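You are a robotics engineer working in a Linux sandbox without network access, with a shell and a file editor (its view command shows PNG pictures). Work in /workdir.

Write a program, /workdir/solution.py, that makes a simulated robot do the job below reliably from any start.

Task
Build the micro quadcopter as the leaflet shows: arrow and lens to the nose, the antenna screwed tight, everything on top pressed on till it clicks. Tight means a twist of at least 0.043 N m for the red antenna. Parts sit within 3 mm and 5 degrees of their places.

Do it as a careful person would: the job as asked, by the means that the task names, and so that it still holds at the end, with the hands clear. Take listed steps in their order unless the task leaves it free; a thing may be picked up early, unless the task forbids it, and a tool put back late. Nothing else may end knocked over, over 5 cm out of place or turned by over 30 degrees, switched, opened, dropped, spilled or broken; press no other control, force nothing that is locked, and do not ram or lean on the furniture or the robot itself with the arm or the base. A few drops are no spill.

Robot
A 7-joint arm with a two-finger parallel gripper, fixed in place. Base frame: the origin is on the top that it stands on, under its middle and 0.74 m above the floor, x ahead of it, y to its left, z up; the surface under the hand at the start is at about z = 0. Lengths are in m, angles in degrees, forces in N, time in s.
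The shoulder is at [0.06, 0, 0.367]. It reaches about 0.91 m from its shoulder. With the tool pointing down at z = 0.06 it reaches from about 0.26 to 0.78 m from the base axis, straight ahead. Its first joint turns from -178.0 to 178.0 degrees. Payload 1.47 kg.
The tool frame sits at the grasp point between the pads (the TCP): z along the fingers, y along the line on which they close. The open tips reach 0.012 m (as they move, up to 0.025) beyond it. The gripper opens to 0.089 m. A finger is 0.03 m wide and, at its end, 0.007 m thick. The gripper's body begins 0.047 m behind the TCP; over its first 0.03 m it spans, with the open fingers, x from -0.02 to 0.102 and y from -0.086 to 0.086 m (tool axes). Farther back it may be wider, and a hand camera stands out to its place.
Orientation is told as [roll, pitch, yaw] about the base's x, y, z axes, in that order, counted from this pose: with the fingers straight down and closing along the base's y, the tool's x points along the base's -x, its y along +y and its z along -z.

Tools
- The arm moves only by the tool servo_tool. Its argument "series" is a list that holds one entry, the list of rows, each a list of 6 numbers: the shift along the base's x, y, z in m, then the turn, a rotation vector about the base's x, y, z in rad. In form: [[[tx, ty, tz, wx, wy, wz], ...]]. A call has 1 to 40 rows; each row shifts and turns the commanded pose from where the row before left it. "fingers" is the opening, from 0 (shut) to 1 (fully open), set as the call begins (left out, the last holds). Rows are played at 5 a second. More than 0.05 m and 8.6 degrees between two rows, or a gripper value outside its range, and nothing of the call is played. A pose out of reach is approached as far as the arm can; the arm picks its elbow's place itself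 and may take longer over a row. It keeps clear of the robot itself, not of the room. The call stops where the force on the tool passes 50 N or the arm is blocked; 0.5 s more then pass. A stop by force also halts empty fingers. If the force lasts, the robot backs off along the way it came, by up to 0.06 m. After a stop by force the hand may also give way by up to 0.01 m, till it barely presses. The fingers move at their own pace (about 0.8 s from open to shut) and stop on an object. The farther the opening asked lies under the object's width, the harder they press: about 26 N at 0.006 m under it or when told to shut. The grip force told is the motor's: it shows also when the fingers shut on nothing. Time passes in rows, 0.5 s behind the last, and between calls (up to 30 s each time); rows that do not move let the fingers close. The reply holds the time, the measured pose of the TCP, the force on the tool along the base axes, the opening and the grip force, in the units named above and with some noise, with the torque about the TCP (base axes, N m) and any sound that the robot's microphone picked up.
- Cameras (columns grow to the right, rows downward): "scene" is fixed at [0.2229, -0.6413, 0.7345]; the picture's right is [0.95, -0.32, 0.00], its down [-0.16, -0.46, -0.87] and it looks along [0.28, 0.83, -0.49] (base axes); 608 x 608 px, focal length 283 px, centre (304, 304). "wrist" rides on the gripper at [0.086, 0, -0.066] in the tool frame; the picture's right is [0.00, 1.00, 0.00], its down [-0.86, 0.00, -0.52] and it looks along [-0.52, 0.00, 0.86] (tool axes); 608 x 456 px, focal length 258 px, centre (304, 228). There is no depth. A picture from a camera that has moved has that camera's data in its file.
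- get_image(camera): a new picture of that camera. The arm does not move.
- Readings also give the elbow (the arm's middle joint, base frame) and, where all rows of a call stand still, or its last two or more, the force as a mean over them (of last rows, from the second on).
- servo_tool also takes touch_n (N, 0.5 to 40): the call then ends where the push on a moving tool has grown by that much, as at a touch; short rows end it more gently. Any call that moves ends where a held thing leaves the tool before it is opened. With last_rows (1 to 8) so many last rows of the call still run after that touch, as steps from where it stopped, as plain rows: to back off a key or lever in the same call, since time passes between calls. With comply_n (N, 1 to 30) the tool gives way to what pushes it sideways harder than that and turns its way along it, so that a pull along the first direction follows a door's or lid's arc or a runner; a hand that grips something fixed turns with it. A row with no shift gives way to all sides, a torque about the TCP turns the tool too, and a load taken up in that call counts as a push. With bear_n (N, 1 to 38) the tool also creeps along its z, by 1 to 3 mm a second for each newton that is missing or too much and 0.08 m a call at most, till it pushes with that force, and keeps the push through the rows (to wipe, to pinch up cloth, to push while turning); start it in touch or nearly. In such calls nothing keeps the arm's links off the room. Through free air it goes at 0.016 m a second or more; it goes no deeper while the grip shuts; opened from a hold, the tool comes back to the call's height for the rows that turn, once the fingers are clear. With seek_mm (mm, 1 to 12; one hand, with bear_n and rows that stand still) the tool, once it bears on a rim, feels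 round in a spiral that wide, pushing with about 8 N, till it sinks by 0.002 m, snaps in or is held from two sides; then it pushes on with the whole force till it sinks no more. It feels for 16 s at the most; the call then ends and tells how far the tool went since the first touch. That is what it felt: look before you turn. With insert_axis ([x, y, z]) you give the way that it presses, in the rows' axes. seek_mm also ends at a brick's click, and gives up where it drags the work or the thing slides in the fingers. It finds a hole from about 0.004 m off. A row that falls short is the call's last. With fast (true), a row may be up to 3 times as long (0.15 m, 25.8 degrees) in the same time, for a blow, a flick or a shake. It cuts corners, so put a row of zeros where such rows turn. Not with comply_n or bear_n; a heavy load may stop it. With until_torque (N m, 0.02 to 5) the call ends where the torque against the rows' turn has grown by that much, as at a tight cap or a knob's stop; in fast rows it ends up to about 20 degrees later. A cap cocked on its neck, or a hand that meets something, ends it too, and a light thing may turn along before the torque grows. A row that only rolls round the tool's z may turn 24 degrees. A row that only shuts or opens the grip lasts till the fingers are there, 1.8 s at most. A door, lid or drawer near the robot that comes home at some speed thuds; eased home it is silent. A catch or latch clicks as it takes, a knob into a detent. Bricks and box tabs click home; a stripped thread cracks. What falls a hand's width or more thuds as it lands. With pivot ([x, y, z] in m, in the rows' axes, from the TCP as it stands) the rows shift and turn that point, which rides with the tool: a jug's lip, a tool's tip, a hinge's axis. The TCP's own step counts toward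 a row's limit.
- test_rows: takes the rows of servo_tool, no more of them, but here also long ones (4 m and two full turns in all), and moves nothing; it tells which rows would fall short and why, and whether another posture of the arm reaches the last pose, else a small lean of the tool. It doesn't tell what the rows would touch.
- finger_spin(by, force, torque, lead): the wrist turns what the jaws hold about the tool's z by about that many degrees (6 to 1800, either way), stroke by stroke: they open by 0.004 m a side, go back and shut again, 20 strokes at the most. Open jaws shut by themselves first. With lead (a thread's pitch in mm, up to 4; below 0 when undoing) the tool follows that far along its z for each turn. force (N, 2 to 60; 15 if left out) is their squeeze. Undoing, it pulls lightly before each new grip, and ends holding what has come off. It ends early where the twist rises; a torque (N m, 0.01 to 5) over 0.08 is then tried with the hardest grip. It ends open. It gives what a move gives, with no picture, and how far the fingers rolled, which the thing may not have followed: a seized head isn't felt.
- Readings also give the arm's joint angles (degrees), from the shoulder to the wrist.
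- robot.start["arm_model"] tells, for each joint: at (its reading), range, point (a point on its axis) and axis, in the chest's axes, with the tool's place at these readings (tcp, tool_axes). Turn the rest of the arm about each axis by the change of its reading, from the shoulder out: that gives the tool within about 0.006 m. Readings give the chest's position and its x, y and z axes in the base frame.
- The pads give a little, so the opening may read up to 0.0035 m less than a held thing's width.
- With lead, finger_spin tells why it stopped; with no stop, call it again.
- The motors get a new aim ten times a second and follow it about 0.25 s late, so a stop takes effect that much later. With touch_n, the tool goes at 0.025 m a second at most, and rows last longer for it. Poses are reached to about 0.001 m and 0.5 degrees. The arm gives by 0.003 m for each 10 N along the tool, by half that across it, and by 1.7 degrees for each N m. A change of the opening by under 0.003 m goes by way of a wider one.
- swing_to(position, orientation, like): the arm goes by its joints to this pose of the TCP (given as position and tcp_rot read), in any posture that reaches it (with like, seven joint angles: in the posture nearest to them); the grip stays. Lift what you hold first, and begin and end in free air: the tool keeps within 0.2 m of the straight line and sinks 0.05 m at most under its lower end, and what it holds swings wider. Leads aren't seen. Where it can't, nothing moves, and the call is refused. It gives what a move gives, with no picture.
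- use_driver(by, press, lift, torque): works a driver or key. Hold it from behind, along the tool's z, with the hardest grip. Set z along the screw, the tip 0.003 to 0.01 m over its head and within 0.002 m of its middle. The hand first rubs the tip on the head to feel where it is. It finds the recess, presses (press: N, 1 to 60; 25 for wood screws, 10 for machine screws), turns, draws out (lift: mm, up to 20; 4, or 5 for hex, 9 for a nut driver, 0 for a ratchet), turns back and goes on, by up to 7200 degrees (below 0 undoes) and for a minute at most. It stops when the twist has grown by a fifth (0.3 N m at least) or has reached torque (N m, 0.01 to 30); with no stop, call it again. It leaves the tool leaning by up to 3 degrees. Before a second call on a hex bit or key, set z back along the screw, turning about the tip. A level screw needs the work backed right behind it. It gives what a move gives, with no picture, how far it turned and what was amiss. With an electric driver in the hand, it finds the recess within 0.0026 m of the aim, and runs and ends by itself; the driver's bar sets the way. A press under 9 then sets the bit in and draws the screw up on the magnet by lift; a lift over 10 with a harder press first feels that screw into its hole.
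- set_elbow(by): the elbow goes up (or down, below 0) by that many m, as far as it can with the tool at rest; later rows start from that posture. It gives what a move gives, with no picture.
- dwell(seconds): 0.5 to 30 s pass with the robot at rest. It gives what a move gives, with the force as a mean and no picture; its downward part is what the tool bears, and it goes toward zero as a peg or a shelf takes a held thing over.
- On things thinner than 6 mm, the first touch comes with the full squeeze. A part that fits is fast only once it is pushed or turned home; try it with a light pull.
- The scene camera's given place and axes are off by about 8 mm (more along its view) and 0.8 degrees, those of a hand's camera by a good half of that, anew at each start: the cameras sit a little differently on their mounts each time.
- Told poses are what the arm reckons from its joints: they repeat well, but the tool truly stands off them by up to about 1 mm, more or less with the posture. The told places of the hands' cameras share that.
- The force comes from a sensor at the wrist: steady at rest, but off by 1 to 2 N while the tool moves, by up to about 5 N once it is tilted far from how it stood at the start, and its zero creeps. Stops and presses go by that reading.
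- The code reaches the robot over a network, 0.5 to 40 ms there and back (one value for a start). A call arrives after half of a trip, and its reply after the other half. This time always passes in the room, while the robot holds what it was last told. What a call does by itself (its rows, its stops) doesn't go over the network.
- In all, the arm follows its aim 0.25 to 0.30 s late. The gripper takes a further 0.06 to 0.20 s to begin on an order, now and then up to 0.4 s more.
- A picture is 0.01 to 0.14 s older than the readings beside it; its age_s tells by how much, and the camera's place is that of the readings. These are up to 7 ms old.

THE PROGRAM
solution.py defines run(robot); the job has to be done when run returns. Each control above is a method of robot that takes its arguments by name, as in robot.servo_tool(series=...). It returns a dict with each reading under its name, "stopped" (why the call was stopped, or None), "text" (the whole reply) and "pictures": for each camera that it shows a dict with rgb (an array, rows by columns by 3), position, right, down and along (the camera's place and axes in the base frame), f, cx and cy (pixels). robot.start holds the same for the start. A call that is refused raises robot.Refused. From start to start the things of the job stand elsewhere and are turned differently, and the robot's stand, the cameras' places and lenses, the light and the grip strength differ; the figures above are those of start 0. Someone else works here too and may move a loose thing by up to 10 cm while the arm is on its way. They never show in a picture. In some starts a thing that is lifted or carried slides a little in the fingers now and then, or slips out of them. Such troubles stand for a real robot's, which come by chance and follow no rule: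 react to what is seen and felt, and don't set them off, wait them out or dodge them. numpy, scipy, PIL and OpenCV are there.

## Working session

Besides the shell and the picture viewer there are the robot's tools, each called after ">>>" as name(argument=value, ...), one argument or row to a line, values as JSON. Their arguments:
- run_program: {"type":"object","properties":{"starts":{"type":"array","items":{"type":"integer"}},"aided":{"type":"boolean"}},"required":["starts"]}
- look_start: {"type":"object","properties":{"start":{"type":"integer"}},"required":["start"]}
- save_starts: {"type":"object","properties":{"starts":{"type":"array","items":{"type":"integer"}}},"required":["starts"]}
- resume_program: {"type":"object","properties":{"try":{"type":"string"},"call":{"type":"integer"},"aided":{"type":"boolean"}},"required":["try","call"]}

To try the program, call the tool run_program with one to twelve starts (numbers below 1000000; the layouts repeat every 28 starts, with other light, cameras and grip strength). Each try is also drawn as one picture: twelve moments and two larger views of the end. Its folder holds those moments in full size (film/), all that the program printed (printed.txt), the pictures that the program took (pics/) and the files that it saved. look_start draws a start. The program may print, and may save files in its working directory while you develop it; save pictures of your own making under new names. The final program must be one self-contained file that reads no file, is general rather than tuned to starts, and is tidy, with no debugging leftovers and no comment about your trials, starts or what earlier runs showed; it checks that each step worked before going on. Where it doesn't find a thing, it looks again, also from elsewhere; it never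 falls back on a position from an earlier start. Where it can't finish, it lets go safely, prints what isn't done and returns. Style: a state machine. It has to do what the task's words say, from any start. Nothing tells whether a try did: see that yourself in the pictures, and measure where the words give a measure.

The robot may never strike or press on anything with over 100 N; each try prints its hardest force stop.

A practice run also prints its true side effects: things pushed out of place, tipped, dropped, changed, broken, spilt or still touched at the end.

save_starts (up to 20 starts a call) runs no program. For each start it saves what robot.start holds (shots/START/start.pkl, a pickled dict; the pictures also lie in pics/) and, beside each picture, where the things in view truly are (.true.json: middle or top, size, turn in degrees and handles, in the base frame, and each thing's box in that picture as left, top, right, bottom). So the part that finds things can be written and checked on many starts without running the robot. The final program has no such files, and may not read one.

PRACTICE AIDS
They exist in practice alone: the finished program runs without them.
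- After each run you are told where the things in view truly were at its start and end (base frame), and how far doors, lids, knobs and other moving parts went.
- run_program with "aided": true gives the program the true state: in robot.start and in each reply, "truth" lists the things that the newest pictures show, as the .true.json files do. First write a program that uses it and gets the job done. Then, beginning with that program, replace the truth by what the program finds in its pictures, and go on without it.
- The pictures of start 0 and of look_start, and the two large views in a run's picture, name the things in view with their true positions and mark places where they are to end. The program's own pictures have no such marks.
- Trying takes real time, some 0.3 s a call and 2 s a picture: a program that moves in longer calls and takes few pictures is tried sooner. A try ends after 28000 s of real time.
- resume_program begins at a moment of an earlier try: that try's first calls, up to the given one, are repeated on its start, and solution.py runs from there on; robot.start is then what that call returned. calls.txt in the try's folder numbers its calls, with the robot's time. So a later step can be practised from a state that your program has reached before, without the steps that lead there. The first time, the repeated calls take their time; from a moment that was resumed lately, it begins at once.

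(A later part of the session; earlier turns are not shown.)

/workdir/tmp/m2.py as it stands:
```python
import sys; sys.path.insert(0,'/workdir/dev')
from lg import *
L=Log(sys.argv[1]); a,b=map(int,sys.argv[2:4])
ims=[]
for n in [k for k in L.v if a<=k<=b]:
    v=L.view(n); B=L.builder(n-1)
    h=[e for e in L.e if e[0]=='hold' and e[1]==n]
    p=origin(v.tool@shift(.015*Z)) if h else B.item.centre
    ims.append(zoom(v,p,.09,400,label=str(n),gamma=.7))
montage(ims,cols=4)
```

```bash
cd /workdir; cat tr.sh; ./tr.sh 042_start116 480 600 220
```

```text
#!/bin/sh
# tr.sh RUN from to : compact trace
grep -v 'image$' runs/$1/trace.txt | sed -e 's/servo_tool //; s/stopped in row \([0-9]*\): the force on the tool changed by as much as was asked; the commanded pose now lies/touch r\1/; s/; the commanded pose is now the measured one//; s/ *{} */ /; s/, /,/g' -e "s/'//g" | awk -v a=$2 -v b=$3 '{ if (match($0,/#[0-9]+/)) n=substr($0,RSTART+1,RLENGTH-1)+0; if (n>=a && n<=b) print }' | cut -c1-${4:-200}
  #481 t=769.8 11 {fingers: 1.0} p=[0.4481,0.1149,0.0885] rot=[0.2,0.0,164.7] F=[0.4,-0.2,0.4] w=0.0888 g=0.0 j=[40,19,-21,142,19,21,18]
  #484 t=774.0 18 {fingers: 1.0} p=[0.4381,0.123,0.0889] rot=[0.0,0.1,-75.1] F=[-0.5,-0.2,0.9] w=0.0888 g=0.1 j=[14,17,3,144,-2,19,-85]
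== grip #485 t=774.0 tries=0 built=11 green propeller (440.9,116.2,0.1) tilt 0.0 yaw -69.9 score 0.78
  grip_for 0.2s direct=True w=11.4 open=22.4 lean=0 slant=0 heading=-87 at=[ 0.   0.  28.4]
  #486 t=775.9 1 {fingers: 0.252} p=[0.4381,0.123,0.0888] rot=[0.0,0.1,-75.1] F=[-0.4,-0.2,0.6] w=0.0221 g=0.1 j=[14,17,3,144,-2,19,-85]
  #488 t=781.2 24 p=[0.441,0.1164,0.0683] rot=[0.0,-0.1,110.0] F=[-0.5,0.1,0.1] w=0.0221 g=0.0 j=[48,24,-26,142,33,20,63]
  confirm True (440.9,116.3,0.1) tilt 0.0 yaw -69.7
  #491 t=783.4 8 {touch_n: 4} p=[0.4404,0.1166,0.0284] rot=[0.0,-0.1,110.1] F=[-0.4,0.1,0.3] w=0.0221 g=0.1 j=[42,31,-18,139,40,14,57]
  #492 t=784.5 1 {fingers: 0.0} p=[0.4405,0.1166,0.0284] rot=[0.0,-0.1,110.1] F=[-0.4,0.4,0.3] w=0.012 g=27.6 j=[42,31,-18,139,40,14,57]
  #493 t=786.0 5 p=[0.4404,0.1162,0.0684] rot=[-0.1,-0.1,110.1] F=[-0.6,-0.3,0.4] w=0.012 g=28.2 j=[48,24,-26,142,32,20,63]
  hold moved 0.49 turned 0.4 score 0.48 part (440.4,116.2,39.8) tilt 0.2 yaw -69.4
== seat #494 t=786.0 tries=0 built=11 green propeller (440.9,116.3,0.1) tilt 0.0 yaw -69.7 score 0.78
  #496 t=789.1 12 p=[0.4753,0.2387,0.0985] rot=[-0.1,-0.2,179.8] F=[0.1,0.0,0.7] w=0.012 g=28.0 j=[47,26,-16,126,15,30,19]
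  hold moved 0.13 turned 0.3 score 0.53 part (475.2,238.6,70.1) tilt 0.4 yaw 0.4
  frame (425.5,280.1,26.0) tilt 0.0 yaw -0.0
  #498 t=790.4 3 {touch_n: 3} p=[0.4758,0.2381,0.0885] rot=[-0.1,-0.2,179.7] F=[-0.2,0.0,0.9] w=0.012 g=27.7 j=[46,28,-16,126,16,28,19]
  #499 t=792.1 6 {touch_n: 3} p=[0.4751,0.2385,0.0833] rot=[-0.3,-0.4,179.4] F=[-0.2,-0.1,0.5] w=0.012 g=27.7 j=[46,29,-15,126,16,28,18]
  #500 t=792.8 1 p=[0.4751,0.2383,0.0822] rot=[-0.3,-0.4,179.4] F=[0.0,-0.5,0.4] w=0.012 g=28.1 j=[46,29,-15,126,16,28,18]
  #501 t=793.5 1 p=[0.4753,0.2383,0.0814] rot=[-0.2,-0.4,179.4] F=[-0.4,-0.3,0.1] w=0.012 g=27.9 j=[46,29,-15,126,16,28,18]
  #502 t=794.3 1 p=[0.4753,0.2384,0.0813] rot=[-0.3,-0.4,179.4] F=[-0.3,-0.3,0.6] w=0.012 g=28.1 j=[46,29,-15,126,16,28,18]
  #503 t=795.0 1 p=[0.4754,0.2383,0.0804] rot=[-0.3,-0.4,179.4] F=[-0.2,-0.4,1.7] w=0.012 g=28.2 j=[46,29,-15,126,16,27,18]
  #504 t=795.7 1 p=[0.4754,0.2381,0.0793] rot=[-0.2,-0.4,179.4] F=[0.0,-0.7,1.0] w=0.012 g=28.1 j=[46,29,-15,126,17,27,18] HEARD snap
  pressed clicked=True height -0.4
  #505 t=796.6 1 {fingers: 0.207} p=[0.4753,0.2382,0.0792] rot=[-0.2,-0.4,179.4] F=[-0.2,-0.4,0.8] w=0.0179 g=0.1 j=[46,29,-15,126,17,27,18]
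  #506 t=797.9 4 p=[0.4745,0.2386,0.1192] rot=[-0.2,-0.4,179.4] F=[0.0,-0.2,0.3] w=0.0179 g=0.0 j=[47,23,-17,126,13,32,21]
== check #506 t=797.9 tries=0 built=11 green propeller (475.2,238.1,50.9) tilt 0.1 yaw -0.0 score 0.78
  on_seat True clicked=True score 0.71 off (0.0,0.2,0.3) tilt 0.5 yaw -0.1
== choose #507 t=797.9 tries=0 built=12 
== inspect #507 t=797.9 tries=0 built=12 orange propeller (392.1,384.1,18.1) tilt 0.0 yaw 44.3 score 0.83
  #509 t=801.2 9 {fingers: 1.0} p=[0.3986,0.3837,0.1066] rot=[0.2,-0.1,165.0] F=[-0.4,0.6,0.8] w=0.0888 g=0.0 j=[65,30,-17,118,15,34,53]
  #512 t=807.0 25 {fingers: 1.0} p=[0.3861,0.388,0.1064] rot=[-0.1,-0.3,-30.2] F=[-0.2,0.0,0.7] w=0.0888 g=0.0 j=[41,28,9,120,-9,33,-94]
== grip #513 t=807.0 tries=0 built=12 orange propeller (391.9,383.8,18.1) tilt 0.0 yaw -135.7 score 0.82
  grip_for 0.2s direct=True w=11.4 open=18.4 lean=10 slant=10 heading=-5 at=[ 3.6  0.  28. ]
  #514 t=809.0 1 {fingers: 0.207} p=[0.3859,0.3876,0.1062] rot=[-0.1,-0.3,-30.1] F=[-0.3,0.4,0.8] w=0.0179 g=0.1 j=[41,28,9,120,-9,33,-94]
  #516 t=813.2 18 p=[0.3888,0.3819,0.0864] rot=[-0.1,10.0,-135.6] F=[0.1,-0.4,0.4] w=0.0179 g=0.0 j=[58,28,-8,129,10,13,-2]
  confirm True (392.0,383.9,18.1) tilt 0.0 yaw -135.6
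  #519 t=815.2 9 {touch_n: 4} p=[0.389,0.3828,0.0638] rot=[0.0,10.0,-135.6] F=[-0.6,-0.1,1.1] w=0.0179 g=0.1 j=[57,32,-6,128,11,10,-3] STOP touch r7 on the rows line,as far along as the tool got
  #520 t=815.9 1 {fingers: 0.207} p=[0.3893,0.3822,0.0641] rot=[0.0,10.0,-135.5] F=[-0.6,0.8,0.9] w=0.0179 g=0.1 j=[57,32,-6,128,11,10,-3]
  #521 t=817.0 3 p=[0.3891,0.3804,0.0856] rot=[-0.1,10.0,-135.6] F=[-0.2,0.0,0.6] w=0.0179 g=0.2 j=[58,28,-7,130,10,13,-2]
  !! grip: the fingers missed the orange propeller
== choose #521 t=817.0 tries=1 built=12 orange propeller (392.0,383.9,18.1) tilt 0.0 yaw -135.6 score 0.82
== inspect #521 t=817.0 tries=1 built=12 orange propeller (392.0,383.9,18.1) tilt 0.0 yaw -135.6 score 0.82
  #523 t=820.1 12 {fingers: 1.0} p=[0.399,0.3814,0.1068] rot=[0.0,0.0,165.2] F=[-0.2,0.1,0.5] w=0.0888 g=0.0 j=[68,30,-19,119,17,34,51]
  #526 t=826.0 25 {fingers: 1.0} p=[0.3868,0.3871,0.1064] rot=[-0.1,-0.1,-30.2] F=[-0.2,0.0,0.6] w=0.0888 g=0.1 j=[46,28,4,120,-4,32,-97]
== grip #527 t=826.0 tries=1 built=12 orange propeller (392.0,383.5,18.1) tilt 0.0 yaw 44.5 score 0.76
  grip_for 0.2s direct=True w=11.4 open=18.4 lean=10 slant=10 heading=-5 at=[-3.8  0.  29. ]
  #528 t=828.1 1 {fingers: 0.207} p=[0.3868,0.3869,0.1063] rot=[-0.1,-0.2,-30.1] F=[-0.4,-0.2,0.5] w=0.0188 g=0.0 j=[46,28,4,120,-4,32,-97]
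  #530 t=832.2 18 p=[0.3907,0.3811,0.0871] rot=[0.0,9.9,-135.3] F=[0.0,0.4,0.9] w=0.0188 g=0.1 j=[62,28,-11,129,16,14,-7]
  confirm True (392.1,383.9,18.1) tilt 0.0 yaw 44.4
  #533 t=834.1 8 {touch_n: 4} p=[0.3896,0.3807,0.0642] rot=[0.2,9.9,-135.3] F=[-1.1,0.0,1.4] w=0.0188 g=0.1 j=[61,32,-9,128,17,11,-8] STOP touch r6 on the rows line,as far along as the tool got
  #534 t=834.8 1 {fingers: 0.207} p=[0.3896,0.3807,0.0644] rot=[0.1,9.9,-135.4] F=[-0.9,0.5,1.0] w=0.0185 g=0.1 j=[61,32,-9,128,17,11,-8]
  #535 t=835.9 3 p=[0.3896,0.3811,0.0876] rot=[0.1,9.9,-135.9] F=[-0.3,-0.2,0.5] w=0.0188 g=0.1 j=[63,28,-11,129,16,14,-6]
  !! grip: the fingers missed the orange propeller
== choose #535 t=835.9 tries=2 built=12 orange propeller (392.1,383.9,18.1) tilt 0.0 yaw 44.4 score 0.76
== inspect #535 t=835.9 tries=2 built=12 orange propeller (392.1,383.9,18.1) tilt 0.0 yaw 44.4 score 0.76
  #537 t=839.0 12 {fingers: 1.0} p=[0.3994,0.3833,0.1066] rot=[0.0,0.2,164.8] F=[-0.1,-0.2,0.4] w=0.0888 g=0.1 j=[74,32,-26,118,23,35,48]
  #540 t=844.7 25 {fingers: 1.0} p=[0.3868,0.3874,0.1065] rot=[0.0,0.0,-30.1] F=[0.1,0.0,0.8] w=0.0888 g=0.0 j=[50,28,0,120,0,32,-100]
== grip #541 t=844.7 tries=2 built=12 orange propeller (392.2,384.0,18.1) tilt 0.0 yaw -135.6 score 0.81
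  grip_for 0.2s direct=True w=11.4 open=18.4 lean=10 slant=10 heading=-5 at=[ 3.6  0.  28. ]
  #542 t=846.8 1 {fingers: 0.207} p=[0.3865,0.3871,0.1065] rot=[0.0,0.0,-30.1] F=[-0.1,0.4,0.8] w=0.0188 g=0.2 j=[50,28,0,120,0,32,-100]
  #544 t=851.2 18 p=[0.3896,0.3812,0.086] rot=[-0.1,10.2,-135.7] F=[-0.3,0.3,1.0] w=0.0188 g=0.2 j=[67,29,-15,129,24,14,-13]
  confirm True (392.2,384.1,18.1) tilt 0.0 yaw -135.6
  #547 t=853.0 8 {touch_n: 4} p=[0.3901,0.3812,0.0647] rot=[0.0,10.2,-135.7] F=[-0.6,-0.1,1.2] w=0.0188 g=0.1 j=[65,32,-13,128,25,11,-14] STOP touch r6 on the rows line,as far along as the tool got
  #548 t=853.7 1 {fingers: 0.207} p=[0.3903,0.3813,0.0648] rot=[-0.1,10.2,-135.7] F=[-0.5,0.0,1.0] w=0.0188 g=0.1 j=[65,32,-12,128,26,11,-14]
  #549 t=854.8 3 p=[0.3896,0.3816,0.0863] rot=[-0.1,10.2,-135.6] F=[0.1,0.0,0.4] w=0.0188 g=0.0 j=[67,29,-15,129,24,14,-12]
  !! grip: the fingers missed the orange propeller
== choose #549 t=854.8 tries=3 built=12 orange propeller (392.2,384.1,18.1) tilt 0.0 yaw -135.6 score 0.81
== inspect #549 t=854.8 tries=3 built=12 orange propeller (392.2,384.1,18.1) tilt 0.0 yaw -135.6 score 0.81
  #551 t=857.9 12 {fingers: 1.0} p=[0.3991,0.3822,0.1068] rot=[-0.2,-0.4,165.0] F=[-0.3,0.2,0.6] w=0.0888 g=0.1 j=[78,33,-31,118,28,37,44]
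  #554 t=863.6 25 {fingers: 1.0} p=[0.3863,0.3869,0.1065] rot=[-0.3,0.0,-29.6] F=[-0.2,0.2,0.7] w=0.0888 g=0.0 j=[56,28,-6,120,5,33,-104]
== grip #555 t=863.6 tries=3 built=12 orange propeller (392.1,384.1,18.1) tilt 0.0 yaw -135.5 score 0.81
  grip_for 0.2s direct=True w=11.4 open=22.4 lean=0 slant=0 heading=145 at=[ 0.  -0.  33.1]
  #556 t=865.5 1 {fingers: 0.252} p=[0.3863,0.3864,0.1061] rot=[-0.3,0.0,-29.7] F=[0.0,0.3,0.7] w=0.0227 g=0.1 j=[56,28,-6,120,5,32,-104]
  #558 t=867.7 8 p=[0.393,0.3835,0.0913] rot=[-0.1,-0.1,14.4] F=[-0.2,0.2,0.5] w=0.0227 g=0.1 j=[45,30,4,120,-4,30,-142]
  confirm True (392.2,384.0,18.1) tilt 0.0 yaw -135.6
  #561 t=870.1 9 {touch_n: 4} p=[0.392,0.3833,0.0516] rot=[-0.1,-0.1,14.3] F=[-0.2,-0.2,0.6] w=0.0227 g=0.0 j=[47,36,2,119,-4,26,-142]
  #562 t=871.2 1 {fingers: 0.0} p=[0.3921,0.3873,0.0568] rot=[0.4,-0.2,14.6] F=[-2.3,1.8,8.8] w=0.0 g=22.9 j=[46,35,3,119,-3,26,-143]
  #563 t=872.7 1 {fingers: 0.252} p=[0.3919,0.3874,0.0571] rot=[0.4,-0.2,14.6] F=[-0.3,-0.2,0.6] w=0.0221 g=0.1 j=[46,35,3,119,-3,26,-143]
  #564 t=874.0 4 p=[0.3926,0.3833,0.0912] rot=[0.0,0.1,14.6] F=[-0.1,0.1,0.1] w=0.0221 g=0.0 j=[45,30,4,120,-4,30,-143]
  !! grip: the fingers missed the orange propeller
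== choose #564 t=874.0 tries=4 built=12 orange propeller (392.2,384.0,18.1) tilt 0.0 yaw -135.6 score 0.81
== inspect #564 t=874.0 tries=4 built=12 orange propeller (392.2,384.0,18.1) tilt 0.0 yaw -135.6 score 0.81
  #566 t=876.7 9 {fingers: 1.0} p=[0.3861,0.3872,0.1063] rot=[-0.1,-0.1,-30.0] F=[-0.4,-0.4,0.5] w=0.0888 g=0.1 j=[54,28,-4,120,3,32,-102]
  #569 t=882.4 25 {fingers: 1.0} p=[0.3989,0.3837,0.1066] rot=[0.2,-0.2,164.9] F=[0.2,0.0,0.8] w=0.0888 g=0.1 j=[77,33,-29,117,26,37,45]
== grip #570 t=882.4 tries=4 built=12 orange propeller (390.7,382.4,24.0) tilt 89.4 yaw -153.0 score 0.64
  grip_for 0.2s direct=False w=11.4 open=27.4 lean=5 slant=90 heading=-115 at=[-0.  22.9 22.9]
  #571 t=884.5 1 {fingers: 0.308} p=[0.3987,0.3833,0.1066] rot=[0.2,-0.2,165.0] F=[-0.1,-0.1,0.8] w=0.0269 g=0.1 j=[77,33,-29,118,26,36,45]
  #573 t=887.2 10 p=[0.376,0.3997,0.0865] rot=[-4.9,-0.5,117.0] F=[-0.3,-0.2,0.5] w=0.0269 g=0.1 j=[89,36,-35,121,39,29,88]
  confirm True (390.7,382.5,24.0) tilt 89.2 yaw -152.8
  #576 t=889.4 8 {touch_n: 4} p=[0.3789,0.4022,0.0471] rot=[-5.7,-0.8,117.1] F=[-0.2,0.1,1.2] w=0.0269 g=0.0 j=[84,42,-29,119,44,24,84]
  #577 t=890.5 1 {fingers: 0.0} p=[0.3778,0.4015,0.047] rot=[-5.7,-0.8,117.1] F=[-0.5,-0.3,1.0] w=0.012 g=28.0 j=[84,42,-29,120,44,24,84]
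  #578 t=892.0 5 p=[0.3746,0.3999,0.0867] rot=[-5.7,-0.8,117.2] F=[-0.2,-0.4,0.8] w=0.012 g=27.9 j=[88,36,-34,122,40,27,88]
  hold moved 0.14 turned 0.8 score 0.64 part (387.0,380.8,63.6) tilt 88.6 yaw -152.3
== set_down #579 t=892.0 tries=4 built=12 orange propeller (390.7,382.5,24.0) tilt 89.2 yaw -152.8 score 0.64
  #580 t=893.2 set_elbow  {by: 0.3} p=[0.3744,0.4001,0.0867] rot=[-5.7,-0.8,117.1] F=[-0.3,-0.2,0.3] w=0.012 g=28.1 j=[70,30,-17,124,17,22,103]
  #582 t=901.2 36 p=[0.5864,0.2267,0.079] rot=[0.7,-49.6,-101.9] F=[-0.1,0.0,0.4] w=0.012 g=27.1 j=[40,78,-8,40,-24,100,-39]
  hold moved 0.13 turned 0.9 score 0.55 part (586.0,224.1,46.7) tilt 40.1 yaw -11.5
  #584 t=903.0 6 {touch_n: 3} p=[0.5857,0.2271,0.0568] rot=[0.7,-49.6,-101.9] F=[-0.3,-0.4,0.3] w=0.012 g=27.9 j=[40,82,-8,37,-24,100,-39]
  #585 t=904.5 4 {touch_n: 2} p=[0.5858,0.2269,0.0544] rot=[0.7,-49.6,-101.9] F=[-0.4,-0.5,1.1] w=0.012 g=27.5 j=[40,83,-8,36,-24,100,-39] STOP touch r4 on the rows line,as far along as the tool got
  #586 t=905.4 1 {fingers: 0.286} p=[0.5858,0.2268,0.0543] rot=[0.7,-49.7,-101.9] F=[-0.4,-0.2,0.8] w=0.0255 g=0.1 j=[40,83,-8,36,-24,100,-39]
  #587 t=906.7 4 p=[0.585,0.2267,0.0937] rot=[0.6,-49.7,-101.8] F=[-0.4,0.1,-0.2] w=0.0255 g=0.1 j=[40,75,-8,43,-24,100,-39]
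== inspect #587 t=906.7 tries=5 built=12 orange propeller (585.4,224.3,22.1) tilt 40.1 yaw -11.5 score 0.64
  #589 t=909.5 11 {fingers: 1.0} p=[0.5881,0.227,0.1094] rot=[0.2,0.1,-120.0] F=[-0.6,0.0,0.7] w=0.0888 g=0.1 j=[20,37,4,103,-4,40,-34]
  #592 t=913.8 18 {fingers: 1.0} p=[0.5883,0.2145,0.109] rot=[0.3,0.1,120.0] F=[-0.1,-0.1,0.5] w=0.0888 g=0.0 j=[39,38,-19,103,18,41,71]
== grip #593 t=913.8 tries=5 built=12 orange propeller (586.1,226.3,18.1) tilt 0.0 yaw 168.8 score 0.83
  grip_for 0.2s direct=True w=11.4 open=27.4 lean=0 slant=0 heading=-34 at=[-0.   0.  28.4]
  #594 t=915.6 1 {fingers: 0.308} p=[0.5882,0.2144,0.1089] rot=[0.3,0.1,120.1] F=[0.1,-0.2,0.2] w=0.0277 g=0.0 j=[39,38,-19,103,18,41,71]
  #596 t=918.0 9 p=[0.5863,0.2264,0.0875] rot=[0.1,0.4,169.0] F=[-0.2,0.1,0.7] w=0.0277 g=0.0 j=[32,40,-10,103,10,37,28]
  confirm True (586.1,226.3,18.1) tilt 0.0 yaw 168.8
  #599 t=920.3 9 {touch_n: 4} p=[0.5857,0.2264,0.0462] rot=[-0.2,0.1,169.0] F=[-0.2,0.1,0.8] w=0.0277 g=0.1 j=[31,45,-8,102,11,33,27]
  #600 t=921.6 1 {fingers: 0.0} p=[0.5855,0.2262,0.046] rot=[-0.2,0.1,168.9] F=[-0.4,-0.2,0.4] w=0.012 g=28.3 j=[31,45,-8,102,11,33,27]
```

```bash
cd /workdir; export OMP_NUM_THREADS=1 OPENBLAS_NUM_THREADS=1; python tmp/m2.py 042_start116 495 580
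```

```text
(no output)
```

View /workdir/tmp/m.png

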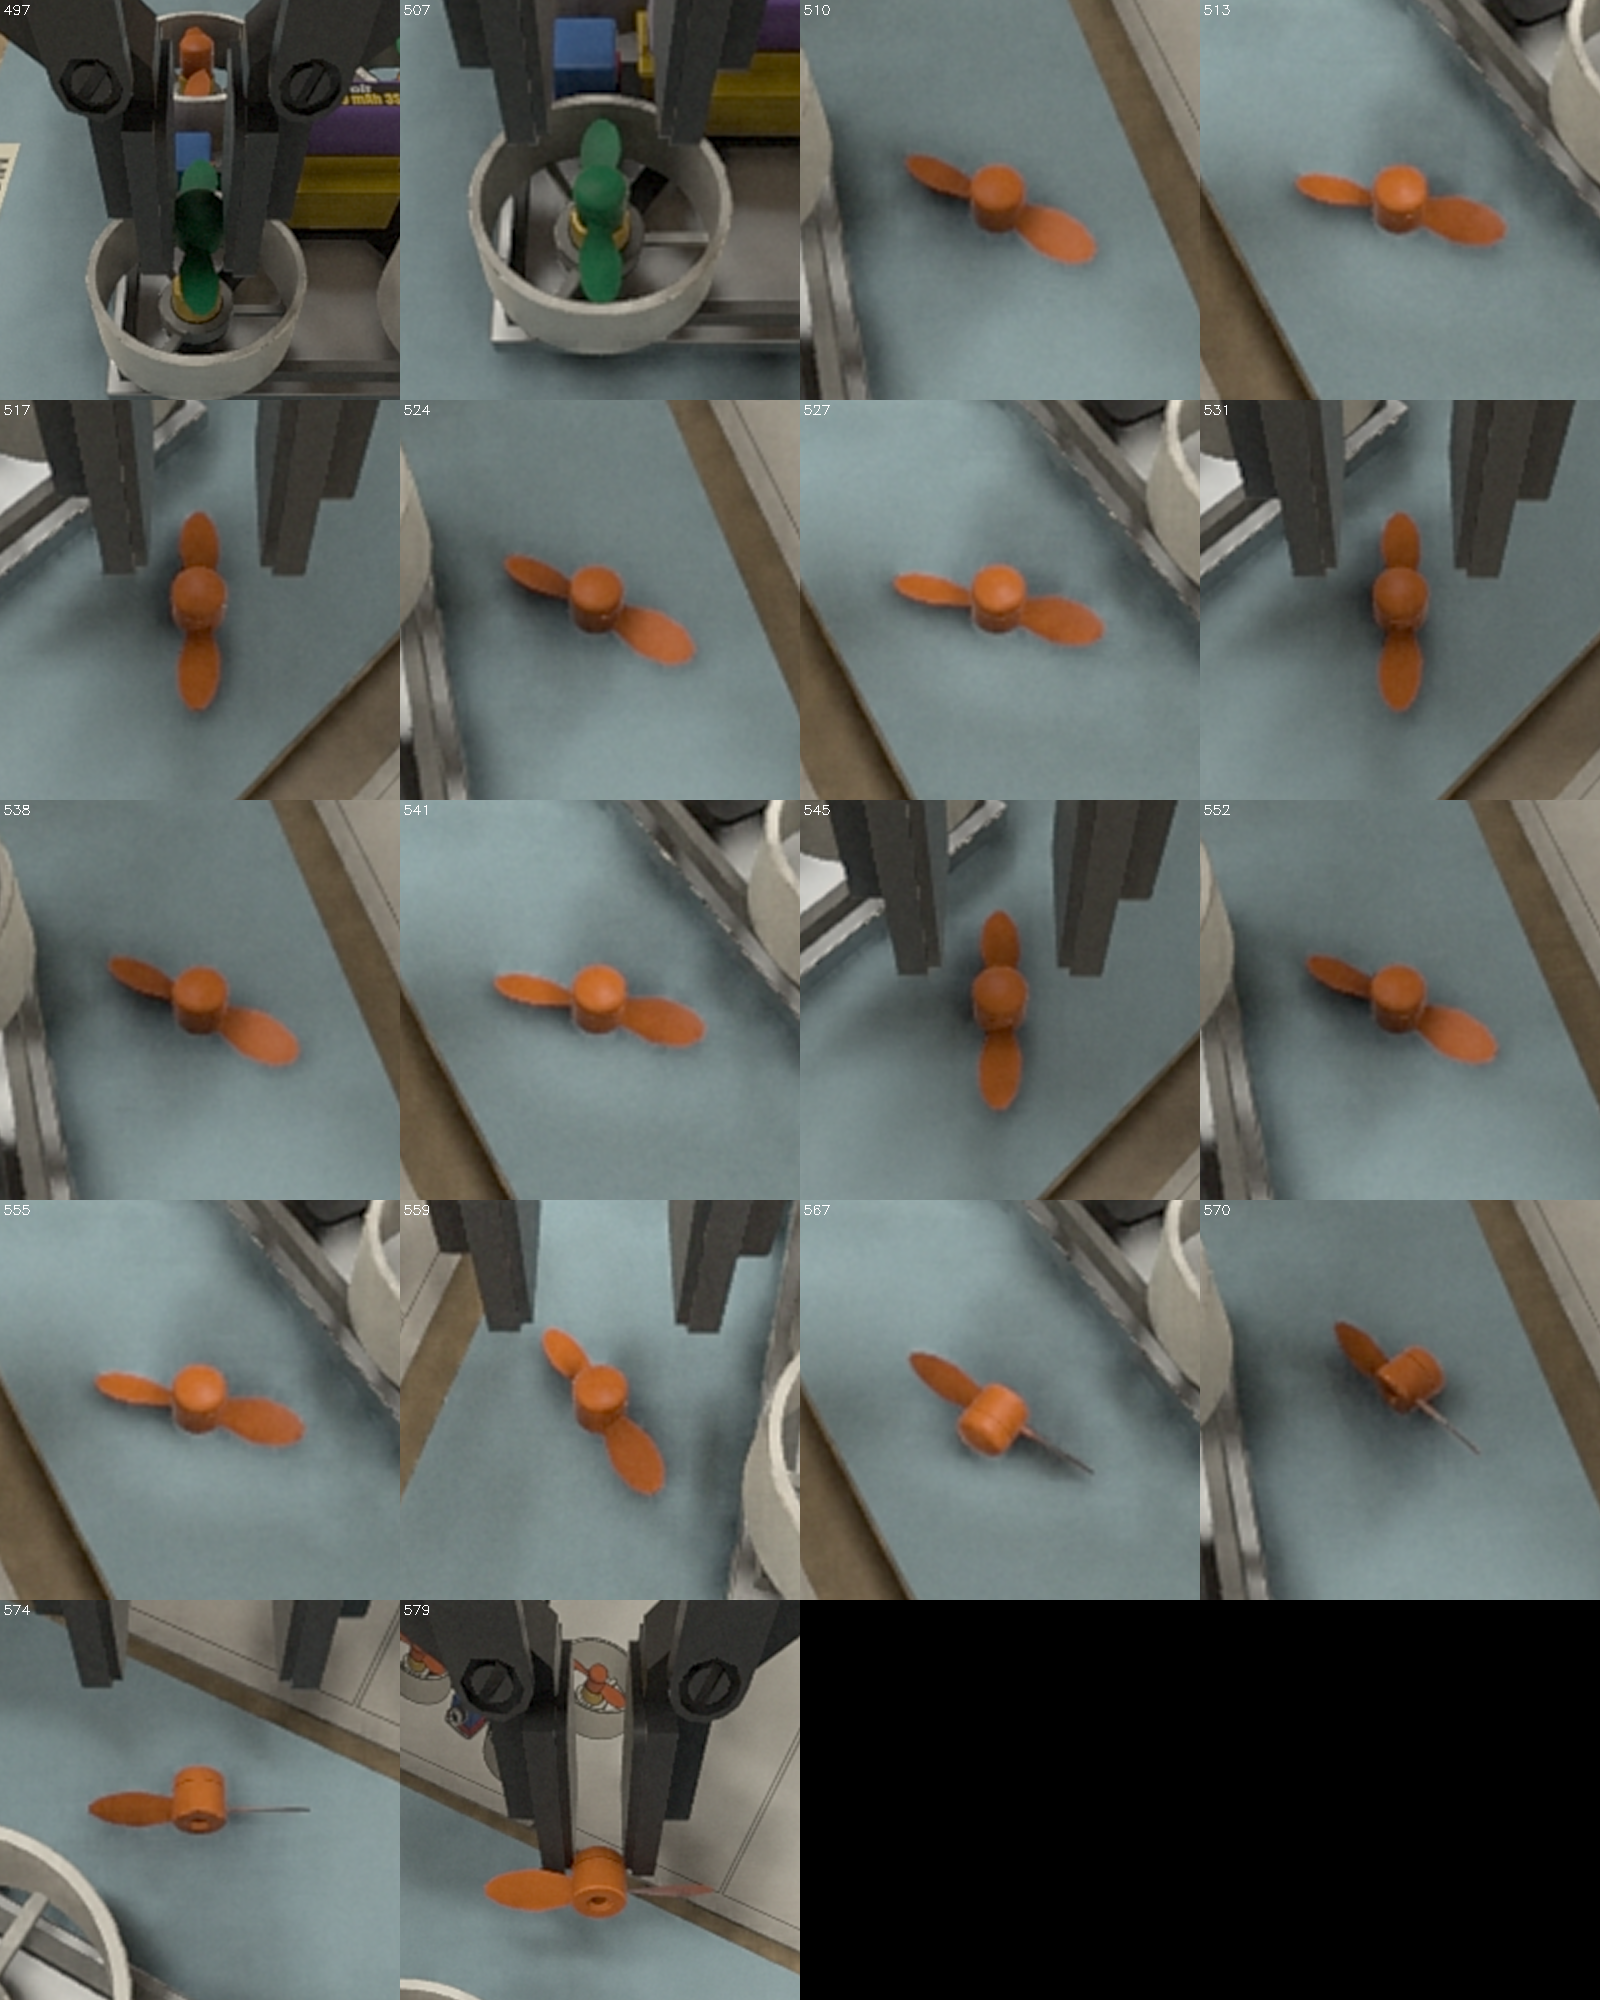

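```bash
cd /workdir; cat src/g_room.py; sed -n 200,312p src/a_geometry.py
```

```text
# -------------------------------------------------------------------------------------------- room

BOARD_HALF, BOARD_TOP = np.array([.29, .14]), .018
NEST_HALF, NEST_TOP = np.array([.072, .069]), .026
LEAFLET_HALF, LEAFLET_HEIGHT = np.array([.21, .0965]), .265
ROBOT_BOXES = [((-.3, -.139, .066), (.146, .222, .104)), ((-.3, -.12, 0), (.11, .18, .1)),
               ((-.03, -.09, 0), (.15, .09, .45))]
CELL = .002
PLANE = grid(np.arange(-260, 260) * CELL, np.arange(-200, 130) * CELL, [0]).reshape(520, -1, 3)
STRIP = PLANE[90:-90, 165:225]


def find_board(views):
    """The frame's rough pose, from the blue board that it stands on. Its tail is put away from the robot."""
    cell, cells = .006, np.arange(-150, 151)
    floor = grid(cells * cell, cells * cell, [BOARD_TOP]).reshape(len(cells), -1, 3)
    evidence = np.zeros(floor.shape[:2], np.float32)
    for view in views:
        rgb = cv2.GaussianBlur(view.rgb, (0, 0), 1)
        blueness = (rgb[..., 1:].mean(2) - rgb[..., 0]) / (rgb.mean(2) + 20)
        ahead = transform(inverse(view.camera), floor)[..., 2] > .05
        evidence += ahead * view.sample(view.project(floor), ramp(blueness, .04, .1) - ramp(-blueness, .12, .2) / 2)
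    best, found = -np.inf, None
    for heading in turn(Z, np.arange(0, 180, 3)):
        local = abs(floor[90:-90, 90:-90] @ heading[:3, :3])[..., :2]
        beyond = (local - BOARD_HALF).max(-1)
        stencil = np.where(beyond < 0, 1. * (local.max(-1) > .06), -1. * (beyond < .03))
        response = cv2.filter2D(evidence, -1, stencil, borderType=cv2.BORDER_CONSTANT)
        if response.max() > best:
            best, found = response.max(), shift(floor.reshape(-1, 3)[response.argmax()]) @ heading
    facing = found[:3, 1] @ origin(found) > 0
    return found @ shift((NEST_TOP - BOARD_TOP) * Z) @ turn(Z, 0 if facing else 180)


class Room:
    """The jig, the leaflet, the build as far as it has come, and the parts that lie about."""

    def __init__(self, frame):
        self.frame = self.jig = frame
        self.leaflet = frame @ shift((0, .27, -NEST_TOP))
        self.frame_shape = Shape(frame_shape())
        self.jig_shape = Shape(jig_shape())
        self.board_shape = Shape(painted('board', prism(grid([-1, 1], [-1, 1]) * BOARD_HALF, 0, BOARD_TOP) / MM))
        self.built, self.loose, self.dismissed = [], [], []

    def ground(self, points, widen=0.):
        """Distance from the table, the board and the floor of the nest."""
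        local = transform(inverse(self.jig), points)
        slabs = [box_distance(local, (*(-half - widen), -1), (*(half + widen), top - NEST_TOP))
                 for half, top in ((BOARD_HALF, BOARD_TOP), (NEST_HALF, NEST_TOP))]
        return np.minimum.reduce([points[..., 2], *slabs])

    def ground_height(self, points):
        local = abs(transform(inverse(self.jig), points))[..., :2]
        return np.select([(local < NEST_HALF).all(-1), (local < BOARD_HALF).all(-1)], [NEST_TOP, BOARD_TOP], 0)

    def backdrop(self, points):
        """Distance from the leaflet and the wall behind it."""
        x, y, z = np.moveaxis(abs(transform(inverse(self.leaflet), points)), -1, 0)
        slope = .94 * (y - LEAFLET_HALF[1] * (1 - z / LEAFLET_HEIGHT))
        leaflet = np.maximum(np.maximum(x - LEAFLET_HALF[0], z - LEAFLET_HEIGHT), slope) - .004
        return np.minimum(leaflet, .32 - transform(inverse(self.jig), points)[..., 1])

    def furniture(self, points):
        """Distance from the backdrop and the robot's own stand."""
        return np.minimum.reduce([self.backdrop(points), *[box_distance(points, *box) for box in ROBOT_BOXES]])

    def clearance(self, points):
        return np.minimum(self.ground(points, 1.5 * MM), self.furniture(points))

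    def bodies(self, but=None):
        """The frame and the parts, seated or loose, as (shape, pose)."""
        parts = [(item.kind.shape, item.pose) for item in self.built + self.loose if item is not but]
        return [(self.frame_shape, self.frame), *parts]

    def screens(self, point, but=None):
        """The bodies that may hide what lies at this point."""
        near = [(shape, at) for shape, at in self.bodies(but) if norm(origin(at) - point) < .12]
        return near if self.ground_height(point) else near + [(self.board_shape, self.jig @ shift(-NEST_TOP * Z))]

    def build(self):
        """The frame and the seated parts, as (shape, pose)."""
        return self.bodies()[:1 + len(self.built)]

    def move_frame(self, frame):
        for item in self.built:
            item.pose = frame @ inverse(self.frame) @ item.pose
        self.frame = frame

    def strays(self):
        """The loose parts that lie on the build, or in a ring."""
        return [item for item in self.loose
                if self.on_build(item.centre) or any(ring.encircles(item) for ring in self.loose)]

    def hindrance(self, blocked):
        """The nearest part that can be taken away from beside this one, or None.

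        Of the seated parts only an empty duct comes off without disturbing the rest.
        """
        movable = [item for item in self.loose if item is not blocked]
        if blocked in self.strays():
            movable += [ring for ring in self.built if ring.kind.rim and not any(map(ring.encircles, self.built))]
        tree = KDTree(blocked.cloud)
        gaps = {item: tree.query(item.cloud)[0].min() + .02 * item.trouble for item in movable}
        return min((item for item in gaps if gaps[item] < .05), key=gaps.get, default=None)

    def obstacles(self, but=None):
        """Points on everything small. A row: place, and the gap to keep from it."""
        gaps = [MM, MM] + [MM if item in self.built else 2 * MM if item.near else 6 * MM
                           for item in self.built + self.loose if item is not but]
        return np.vstack([np.c_[transform(at, shape.cloud), np.full(len(shape.cloud), gap)]
                          for (shape, at), gap in zip([(self.jig_shape, self.jig)] + self.bodies(but), gaps)])

    def perch(self, turned=0):
        """A pose of the tool high over the frame, its camera's side turned from pointing away from the robot."""
        centre = origin(self.frame)
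        return shift([*centre[:2], .34]) @ turn(Z, azimuth(centre) + 180 + turned) @ FINGERS_DOWN

    def in_sight(self, eye, point):
        return self.furniture(np.linspace(eye, point, 30)[:-1]).min() > -.004

    def find_frame(self, view):
        """Fits the frame near where it is thought to be; returns how well it matched."""
        self.frame, score = locate(self.frame_shape, Sight(view), self.frame, FLAT)
        self.jig = self.frame
        return score

    def fit_frame(self, near, wide):
        """Fits the frame, either way round, and the camera's mount. Returns the mount and the worst near match."""
        sights = [Sight(view) for view in near + wide if view.shows(origin(self.frame)[None])[0]]
        self.jig, mount = calibrate(self.frame_shape, sights, self.frame)
        for view in near + wide:
            view.mount = mount
        fits = [(frame, min(agreement(self.frame_shape, [Sight(view)], frame[None], True)[0] for view in near))
                for frame in self.jig @ turn(Z, [0, 180])]
        self.frame, score = best_fit(fits)
        return mount, score

    def follow_frame(self, views):
        """Moves the frame to where the pictures show it, if it has shifted. Returns whether they show it."""
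        shape, sights = self.frame_shape, [Sight(view, self.build()[1:]) for view in views]
        offsets = np.linspace(-.024, .024, 7)
        poses = shift(grid(offsets, offsets, [0]))[:, None] @ self.frame @ turn(Z, np.arange(-20, 21, 10))
        poses = refine(shape, sights, poses.reshape(-1, 4, 4), (8, 6, 4, 3, 2), LEVEL)
        poses = distinct(poses, agreement(shape, sights, poses), 4, 3)
        frame, score = best_fit(polish(shape, sights, p) for p in poses)
        unmoved = agreement(shape, sights, self.frame[None], True)[0]
        if score > max(unmoved + .08, MATCH - .1):
            self.move_frame(frame)
            return True
        return unmoved > MATCH / 2

    def find_leaflet(self, views):
        """Fits the leaflet's face by the paper along its foot and its sides."""
        def border(inset):
            x, up = LEAFLET_HALF[0] - inset, np.linspace(.05, .6, 20)
            face = np.vstack([grid(np.linspace(-x, x, 60), [inset / LEAFLET_HEIGHT]), grid([-x, x], up)])
            return np.c_[face[:, 0], LEAFLET_HALF[1] * (face[:, 1] - 1), LEAFLET_HEIGHT * face[:, 1]]

        papers = [likeness(view.rgb, COLOURS.index('white')) for view in views]
        self.leaflet = self.jig @ shift((0, .27, -NEST_TOP))
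        for size, inset in ((.012, .01), (.003, .005)):
            trials = size * grid(np.arange(-12, 13), np.arange(-4, 5), [0])
            poses = (self.leaflet @ shift(trials)[:, None] @ turn(Z, np.arange(-4, 5) * size * 200)).reshape(-1, 4, 4)
            score = 0
            for view, paper in zip(views, papers):
                inner, outer = (view.project(transform(poses, border(side * inset))) for side in (1, -1))
                shown = view.sample(inner, view.free) * view.sample(outer, view.free)
                score += (shown * (view.sample(inner, paper) - view.sample(outer, paper))).sum(1)
            self.leaflet = poses[score.argmax()]

    def blobs(self, kind, view):
        """Yields the points of a plane over the ground, with how far each is amid a patch of the kind's colour."""
        patch = kind.shape.patch(kind.colour)
        size = np.clip(.75 * np.sqrt(patch[:, :2].var(0).sum()), .006, .016) / CELL
        floor = transform(self.jig, PLANE)
        floor[..., 2] = self.ground_height(floor)
        for height in {.01, max(.01, patch[:, 2].mean().round(2))}:
            pixels = view.project(floor + height * Z)
            colour = likeness(view.sample(pixels), COLOURS.index(kind.colour)) ** 2 * view.sample(pixels, view.free)
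            _, labels, boxes, _ = cv2.connectedComponentsWithStats(np.uint8(colour > .3))
            broad = (boxes[:, 2:4].max(1) * CELL > 2.6 * kind.shape.radius + .01)[labels] & (labels > 0)
            colour *= np.where(cv2.dilate(np.uint8(broad), np.ones((7, 7))), .15, 1)
            amid, around = (cv2.GaussianBlur(colour, (0, 0), blur) for blur in (size, 2.5 * size))
            yield floor + height * Z, amid - around

    def rings(self, kind, view):
        """Yields the points of planes, with how far each is the centre of a bright rim like the kind's.

        The planes are those of a rim over the table, over the board, and leaning on each edge of the board.
        """
        off_rim = norm(grid(*[np.arange(-20, 21) * CELL] * 2), axis=1).reshape(41, 41) - kind.rim
        sharp, soft = (np.exp(-.5 * (off_rim / width) ** 2) for width in (.002, .007))
        ridges = ramp(cv2.morphologyEx(view.rgb.mean(2), cv2.MORPH_TOPHAT, np.ones((7, 7))), 4, 25)
        ridges = cv2.GaussianBlur(ridges * likeness(view.rgb, COLOURS.index(kind.colour)) * view.free, (0, 0), .8)
        board = self.jig @ shift((BOARD_TOP - NEST_TOP) * Z)
        slopes = [(board @ turn(Z, 90 * side) @ shift(-BOARD_HALF[1 - side % 2] * Y) @ turn(X, 27), STRIP)
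                  for side in range(4)]
        for base, plane in [(board @ shift(-BOARD_TOP * Z), PLANE), (board, PLANE), *slopes]:
            points = transform(base, plane + kind.shape.corners[:, 2].max() * Z)
            flat = view.sample(view.project(points), ridges)
            yield points, 3 * (cv2.filter2D(flat, -1, sharp / sharp.sum() - soft / soft.sum()) - .1)

    def spots(self, kind, views):
        """Places where a picture may show a part of this kind, the likeliest first."""
        found = []
        for view in views:
            for points, strength in chain(self.rings(kind, view) if kind.rim else (), self.blobs(kind, view)):
                strength *= np.where(self.on_build(points), .3, 1)
                strength *= ramp(view.camera[2, 3] / norm(points - origin(view.camera), axis=-1), .45, .7)
                peaks = (strength >= cv2.dilate(strength, np.ones((11, 11)))) & (strength > .015)
                found += [spot for spot in zip(strength[peaks], points[peaks])
                          if self.in_sight(origin(view.camera), spot[1])]
        return [point for _, point in sorted(found, key=lambda spot: -spot[0])]

    def on_build(self, points):
        return (abs((points - origin(self.frame)) @ self.frame[:3, :2]) < (.085, .08)).all(-1)

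    def implausible(self, shape, poses):
        """A penalty for poses that sink into the ground or float above it; on the build a part may lie higher."""
        gap = self.ground(transform(poses, shape.cloud[::3])).min(-1)
        off = np.where(self.on_build(origin(poses @ shift(shape.middle))), -gap, abs(gap))
        return .15 * ramp(off, .001, .005) + .3 * ramp(-gap, .006, .02)

    def unfounded(self, shape, at):
        """A penalty for a pose over the build that is a seated part's, sinks into the build or rests on nothing."""
        cloud, centre = transform(at, shape.cloud), origin(at @ shift(shape.middle))
        if not self.on_build(centre):
            return 0
        if any(item.kind.shape is shape and norm(item.centre - centre) < .008 for item in self.built):
            return 1
        solid = [(self.jig_shape, self.jig)] + self.build()
        gaps = np.min([self.ground(cloud)] + [body.distance(transform(inverse(p), cloud)) for body, p in solid], 0)
        return .25 * max(ramp(gaps.min(), .002, .005), ramp((gaps < -MM).mean(), .02, .06))

    def laid_flat(self, kind, rough):
        """The pose in which the part would lie flat on the ground, if rough is near one."""
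        ups = np.array(kind.rests) @ rough[:3, :3].T
        up, centre = ups[ups[:, 2].argmax()], origin(rough @ shift(kind.shape.middle))
        flat = shift(centre) @ align(up, Z) @ shift(-centre) @ rough
        points = transform(flat, kind.shape.corners)
        gap = (points[:, 2] - self.ground_height(points)).min()
        return shift(-gap * Z) @ flat if angle_between(up, Z) < 13 and abs(gap) < .006 else None

    def settle(self, kind, sights, fit):
        """Lays a fitted part flat unless that matches the pictures clearly worse."""
        flat = self.laid_flat(kind, fit[0])
        if flat is not None:
            flat, score = polish(kind.shape, sights, flat, FLAT)
            if score > fit[1] - .04:
                return flat, score
        return fit

    def sights(self, views, point, but=None):
        """The views that show this point, the nearest first."""
        views = [v for v in views if v.shows(point[None])[0] and self.in_sight(origin(v.camera), point)]
        return [Sight(v, self.screens(point, but)) for v in sorted(views, key=lambda v: norm(origin(v.camera) - point))]

    def lying_at(self, kind, point):
        """The poses in which a part may lie flat on the ground under point."""
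        spins = turn(Z, np.arange(0, 360 / kind.symmetry, 30))
        poses = np.concatenate([spins @ align(rest, Z) for rest in kind.rests]) @ shift(-kind.shape.middle)
        heights = self.ground_height(point) - transform(poses, kind.shape.corners)[..., 2].min(1)
        return shift(point * (1, 1, 0) + np.outer(heights, Z)) @ poses

    def identify(self, kind, sights, point, earlier=()):
        """How a part of this kind may lie near point, perhaps as it did earlier: (pose, score), the best first."""
        if not sights:
            return [(shift(point), 0)]
        likely = np.array([*self.lying_at(kind, point), *earlier])
        fits = search(kind, sights, point, likely, partial(self.implausible, kind.shape))
        top = max(score for _, score in fits)
        fits = [self.settle(kind, sights, fit) if fit[1] > max(top - .15, .2) else fit for fit in fits]
        fits = read_label(kind.shape, sights, [(p, score - self.unfounded(kind.shape, p)) for p, score in fits])
        fits.sort(key=lambda fit: -fit[1])
        penalty = .35 * blending(kind.shape, kind.colour, sights, fits[0][0])
        return [(fitted, score - penalty) for fitted, score in fits]

    def doubt(self, item):
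        """A penalty for a part seen from afar: in an odd attitude, in the furniture, or where there was none."""
        upright = (np.array(item.kind.rests) @ item.pose[:3, :3].T)[:, 2].max()
        mistakes = sum(other.kind is item.kind and norm(other.centre - item.centre) < .03 for other in self.dismissed)
        return .15 * ((upright < .75) + mistakes) + (self.furniture(item.centre[None])[0] < -.004)

    def discover(self, kind, count, views):
        """Adds parts of this kind that the views show to the loose ones, until count are known."""
        apart_by = max(kind.shape.radius * .9, .02)
        known = [item.centre for item in self.loose if item.kind is kind]
        missing, found = count - len(known), []
        known += [item.centre for item in self.built if item.kind is kind]
        tried, limit = list(known), len(known) + len(self.dismissed) + 2 * count + 6
        for point in self.spots(kind, views) if missing > 0 else []:
            sights = self.sights(views, point)[:2]
            if not sights or any(norm((point - other)[:2]) < apart_by for other in tried):
                continue
            item = Item(kind, *self.identify(kind, sights, point)[0], near=False)
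            item.score -= self.doubt(item)
            tried.append(point)
            if item.score > MATCH - .1 and all(norm(item.centre - other) > apart_by / 2 for other in known):
                found.append(item)
                known.append(item.centre)
                tried.append(item.centre)
            if sum(item.score > MATCH + .1 for item in found) >= missing or len(tried) > limit + len(found):
                break
        self.loose += sorted(found, key=lambda item: -item.score)[:max(missing, 0)]

    def dismiss(self, item):
        self.loose.remove(item)
        self.dismissed.append(item)

    def refresh(self, views, target):
        """Measures the parts around target anew, and drops those that are gone."""
        for item in [i for i in self.loose if i is not target and norm(i.centre - target.centre) < .12]:
            sights = self.sights(views, item.centre, item)
            if len(sights) < 2:
                continue
            fit = self.settle(item.kind, sights, polish(item.kind.shape, sights, item.pose, reaches=(4, 2.5, 1.5)))
            if fit[1] < MATCH + .15:
                fit = self.identify(item.kind, sights, item.centre, [item.pose])[0]
            if fit[1] > MATCH - .1:
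                (item.pose, item.score), item.near = fit, True
            else:
                self.loose.remove(item)

    def confirm(self, item, view, earlier):
        """Whether the part is where it was measured, as far as a last picture shows. That adds to the measurement."""
        shape, hiding = item.kind.shape, self.screens(item.centre, but=item)
        sights = [Sight(v, hiding) for v in (view, *earlier)]
        if sights[0].seen(transform(inverse(view.camera), item.cloud)[None], True).mean() < .4:
            return True
        fitted, score = polish(shape, sights[:1], item.pose, (.001, .001, .0005, .01, .01, .03))
        if score < MATCH - .1 or apart(fitted @ shift(shape.middle), item.pose @ shift(shape.middle))[0] > .003:
            return False
        item.pose = self.settle(item.kind, sights, polish(shape, sights, item.pose))[0]
        return True

    def on_seat(self, item, views, clicked):
        """Whether the pictures show the part at its pose, which is its seat. A click makes up for a poor sight."""
        sights = [Sight(view, hiding=self.bodies(but=item)) for view in views]
        fitted, score = polish(item.kind.shape, sights, item.pose, (.0005, .0005, .003, .02, .02, .05), (4, 3, 2, 1.5))
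        off, turned = apart(fitted, item.pose)
        return score > MATCH - .15 * clicked and off < (.004 if clicked else .002) and turned < 5 + 3 * clicked
    def __init__(self, solids):
        self.colours = np.array([COLOURS.index(colour) for colour, _ in solids] + [NOTHING])
        self.hulls = [ConvexHull(corners * MM) for _, corners in solids]
        self.corners = np.vstack([hull.points[hull.vertices] for hull in self.hulls])
        self.middle = (self.corners.min(0) + self.corners.max(0)) / 2
        self.radius = norm(self.corners - self.middle, axis=1).max()
        faces = [hull.equations[np.unique(hull.equations.round(6), axis=0, return_index=True)[1]]
                 for hull in self.hulls]
        self.planes = np.vstack(faces).astype(np.float32)
        self.first_plane = np.cumsum([0] + [len(f) for f in faces[:-1]])
        self.sketches = {}

    def distance(self, points):
        """A lower bound of each point's distance from the body, below zero inside it."""
        heights = self.planes[:, :3] @ points.T.astype(np.float32) + self.planes[:, 3:]
        return np.maximum.reduceat(heights, self.first_plane).min(0)

    def cast(self, eye, rays):
        """The solid that each ray meets first (-1 for none), and after how many ray lengths."""
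        slope = rays.astype(np.float32) @ self.planes[:, :3].T
        height = (self.planes[:, :3] @ eye + self.planes[:, 3]).astype(np.float32)
        reach = -height / np.where(slope == 0, 1e-12, slope)
        enter = np.maximum.reduceat(np.where(slope < 0, reach, -1), self.first_plane, axis=1)
        leave = np.minimum.reduceat(np.where(slope < 0, np.inf, reach), self.first_plane, axis=1)
        enter = np.where((enter < leave) & (enter > 0), enter, np.inf)
        depth = enter.min(1)
        return np.where(np.isfinite(depth), enter.argmin(1), -1), depth

    @cached_property
    def edges(self):
        """Points along all edges, shuffled: place, direction, both face normals and the solid."""
        rows, chance = [], np.random.default_rng(0)
        for index, hull in enumerate(self.hulls):
            face, corner = np.nonzero(hull.neighbors > np.arange(len(hull.simplices))[:, None])
            a, b = (hull.points[hull.simplices[face, (corner + k) % 3]] for k in (1, 2))
            left, right = hull.equations[face, :3], hull.equations[hull.neighbors[face, corner], :3]
            count = (norm(b - a, axis=1) / MM + chance.random(len(a))).astype(int)
            count[((left * right).sum(1) > .9999) | (self.colours[index] == COLOURS.index('label'))] = 0
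            k = np.repeat(np.arange(len(a)), count)
            along = (np.arange(len(k)) - (np.cumsum(count) - count)[k] + .5) / count[k]
            rows.append(np.c_[a[k] + along[:, None] * (b - a)[k], unit(b - a)[k], left[k], right[k],
                              np.full(len(k), index)])
        rows = chance.permutation(np.vstack(rows))
        return (*np.split(rows[:, :12], 4, axis=1), rows[:, 12].astype(int))

    @cached_property
    def surface(self):
        """Points on the outer faces, shuffled: place, normal and the solid."""
        rows, chance = [], np.random.default_rng(0)
        for index, hull in enumerate(self.hulls):
            a, b, c = np.swapaxes(hull.points[hull.simplices], 0, 1)
            area = norm(np.cross(b - a, c - a), axis=1)
            k = chance.choice(len(a), int(hull.area / (1.5 * MM) ** 2) + 1, p=area / area.sum())
            u, v = np.sort(chance.random((2, len(k), 1)), axis=0)
            rows.append(np.c_[a[k] * u + b[k] * (v - u) + c[k] * (1 - v), hull.equations[k, :3],
                              np.full(len(k), index)])
        rows = chance.permutation(np.vstack(rows))
        rows = rows[self.distance(rows[:, :3] + rows[:, 3:6] * .05 * MM) > 0]
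        return rows[:, :3], rows[:, 3:6], rows[:, 6].astype(int)

    @cached_property
    def cloud(self):
        """Points that cover the body about 2.5 mm apart, to test it against other bodies."""
        points = np.vstack([self.corners, self.edges[0], self.surface[0]])
        return points[np.unique((points / (2.5 * MM)).round(), axis=0, return_index=True)[1]]

    def patch(self, colour):
        place, _, solid = self.surface
        return place[self.colours[solid] == COLOURS.index(colour)]

    def balanced(self, solids, count):
        """Picks among points on the given solids so that small patches of colour are not lost."""
        colours = self.colours[solids]
        rank = np.zeros(len(colours))
        for colour in np.unique(colours):
            total = (colours == colour).sum()
            rank[colours == colour] = np.arange(total) / np.sqrt(total)
        return np.argsort(rank)[:count]

    def outline(self, eye, count):
        """Edges seen from eye. A row: place, normal across the sight, colours inside and outside."""
        place, direction, left, right, solid = self.edges
        rays = place - eye
        facing = ((left * rays).sum(1) < 0).astype(int) + ((right * rays).sum(1) < 0)
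        crease = (facing == 2) & ((left * right).sum(1) < .3)
        k = np.nonzero(((facing == 1) | crease) & (abs((direction * unit(rays)).sum(1)) < .95))[0]
        k = k[self.balanced(solid[k], 3 * count)]
        normal = unit(np.cross(direction[k], rays[k]))
        normal *= np.where((normal * (left[k] + right[k])).sum(1) < 0, -1, 1)[:, None]
        probes = rays[k] + np.multiply.outer([-.15 * MM, -.7 * MM, .7 * MM], normal)
        hit, depth = (a.reshape(3, -1) for a in self.cast(eye, probes.reshape(-1, 3)))
        inside, outside = self.colours[solid[k]], self.colours[hit[2]]
        stepped = (depth[2] - 1) * norm(rays[k], axis=1) > 3 * MM
        shown = np.where(crease[k], hit[2] == solid[k], (inside != outside) | stepped)
        shown &= (hit[0] == solid[k]) & (self.colours[hit[1]] == inside)
        return np.c_[place[k], normal, inside, outside][shown][:count]

    def patches(self, eye, count):
        """Surface seen from eye. A row: place and colour."""
        place, normal, solid = self.surface
        k = np.nonzero((normal * unit(eye - place)).sum(1) > np.modf(place.sum(1) * 1e5)[0] ** 2)[0]
        k = k[self.balanced(solid[k], 2 * count)]
        k = k[self.cast(eye, place[k] - eye)[0] == solid[k]][:count]
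        return np.c_[place[k], self.colours[solid[k]]]

    def sketch(self, eyes):
        """Outlines and patches for many eyes at once, from the nearest of a fixed set of sights."""
        nearest = ((eyes - self.middle) @ self.SIGHTS.T).argmax(1)
        for k in set(nearest) - set(self.sketches):
            eye = self.middle + .18 * self.SIGHTS[k]
            self.sketches[k] = [np.resize(rows, (self.SKETCH, rows.shape[1])).astype(np.float32)
                                for rows in (self.outline(eye, self.SKETCH), self.patches(eye, self.SKETCH))]
        return [np.array(rows) for rows in zip(*[self.sketches[k] for k in nearest])]
```

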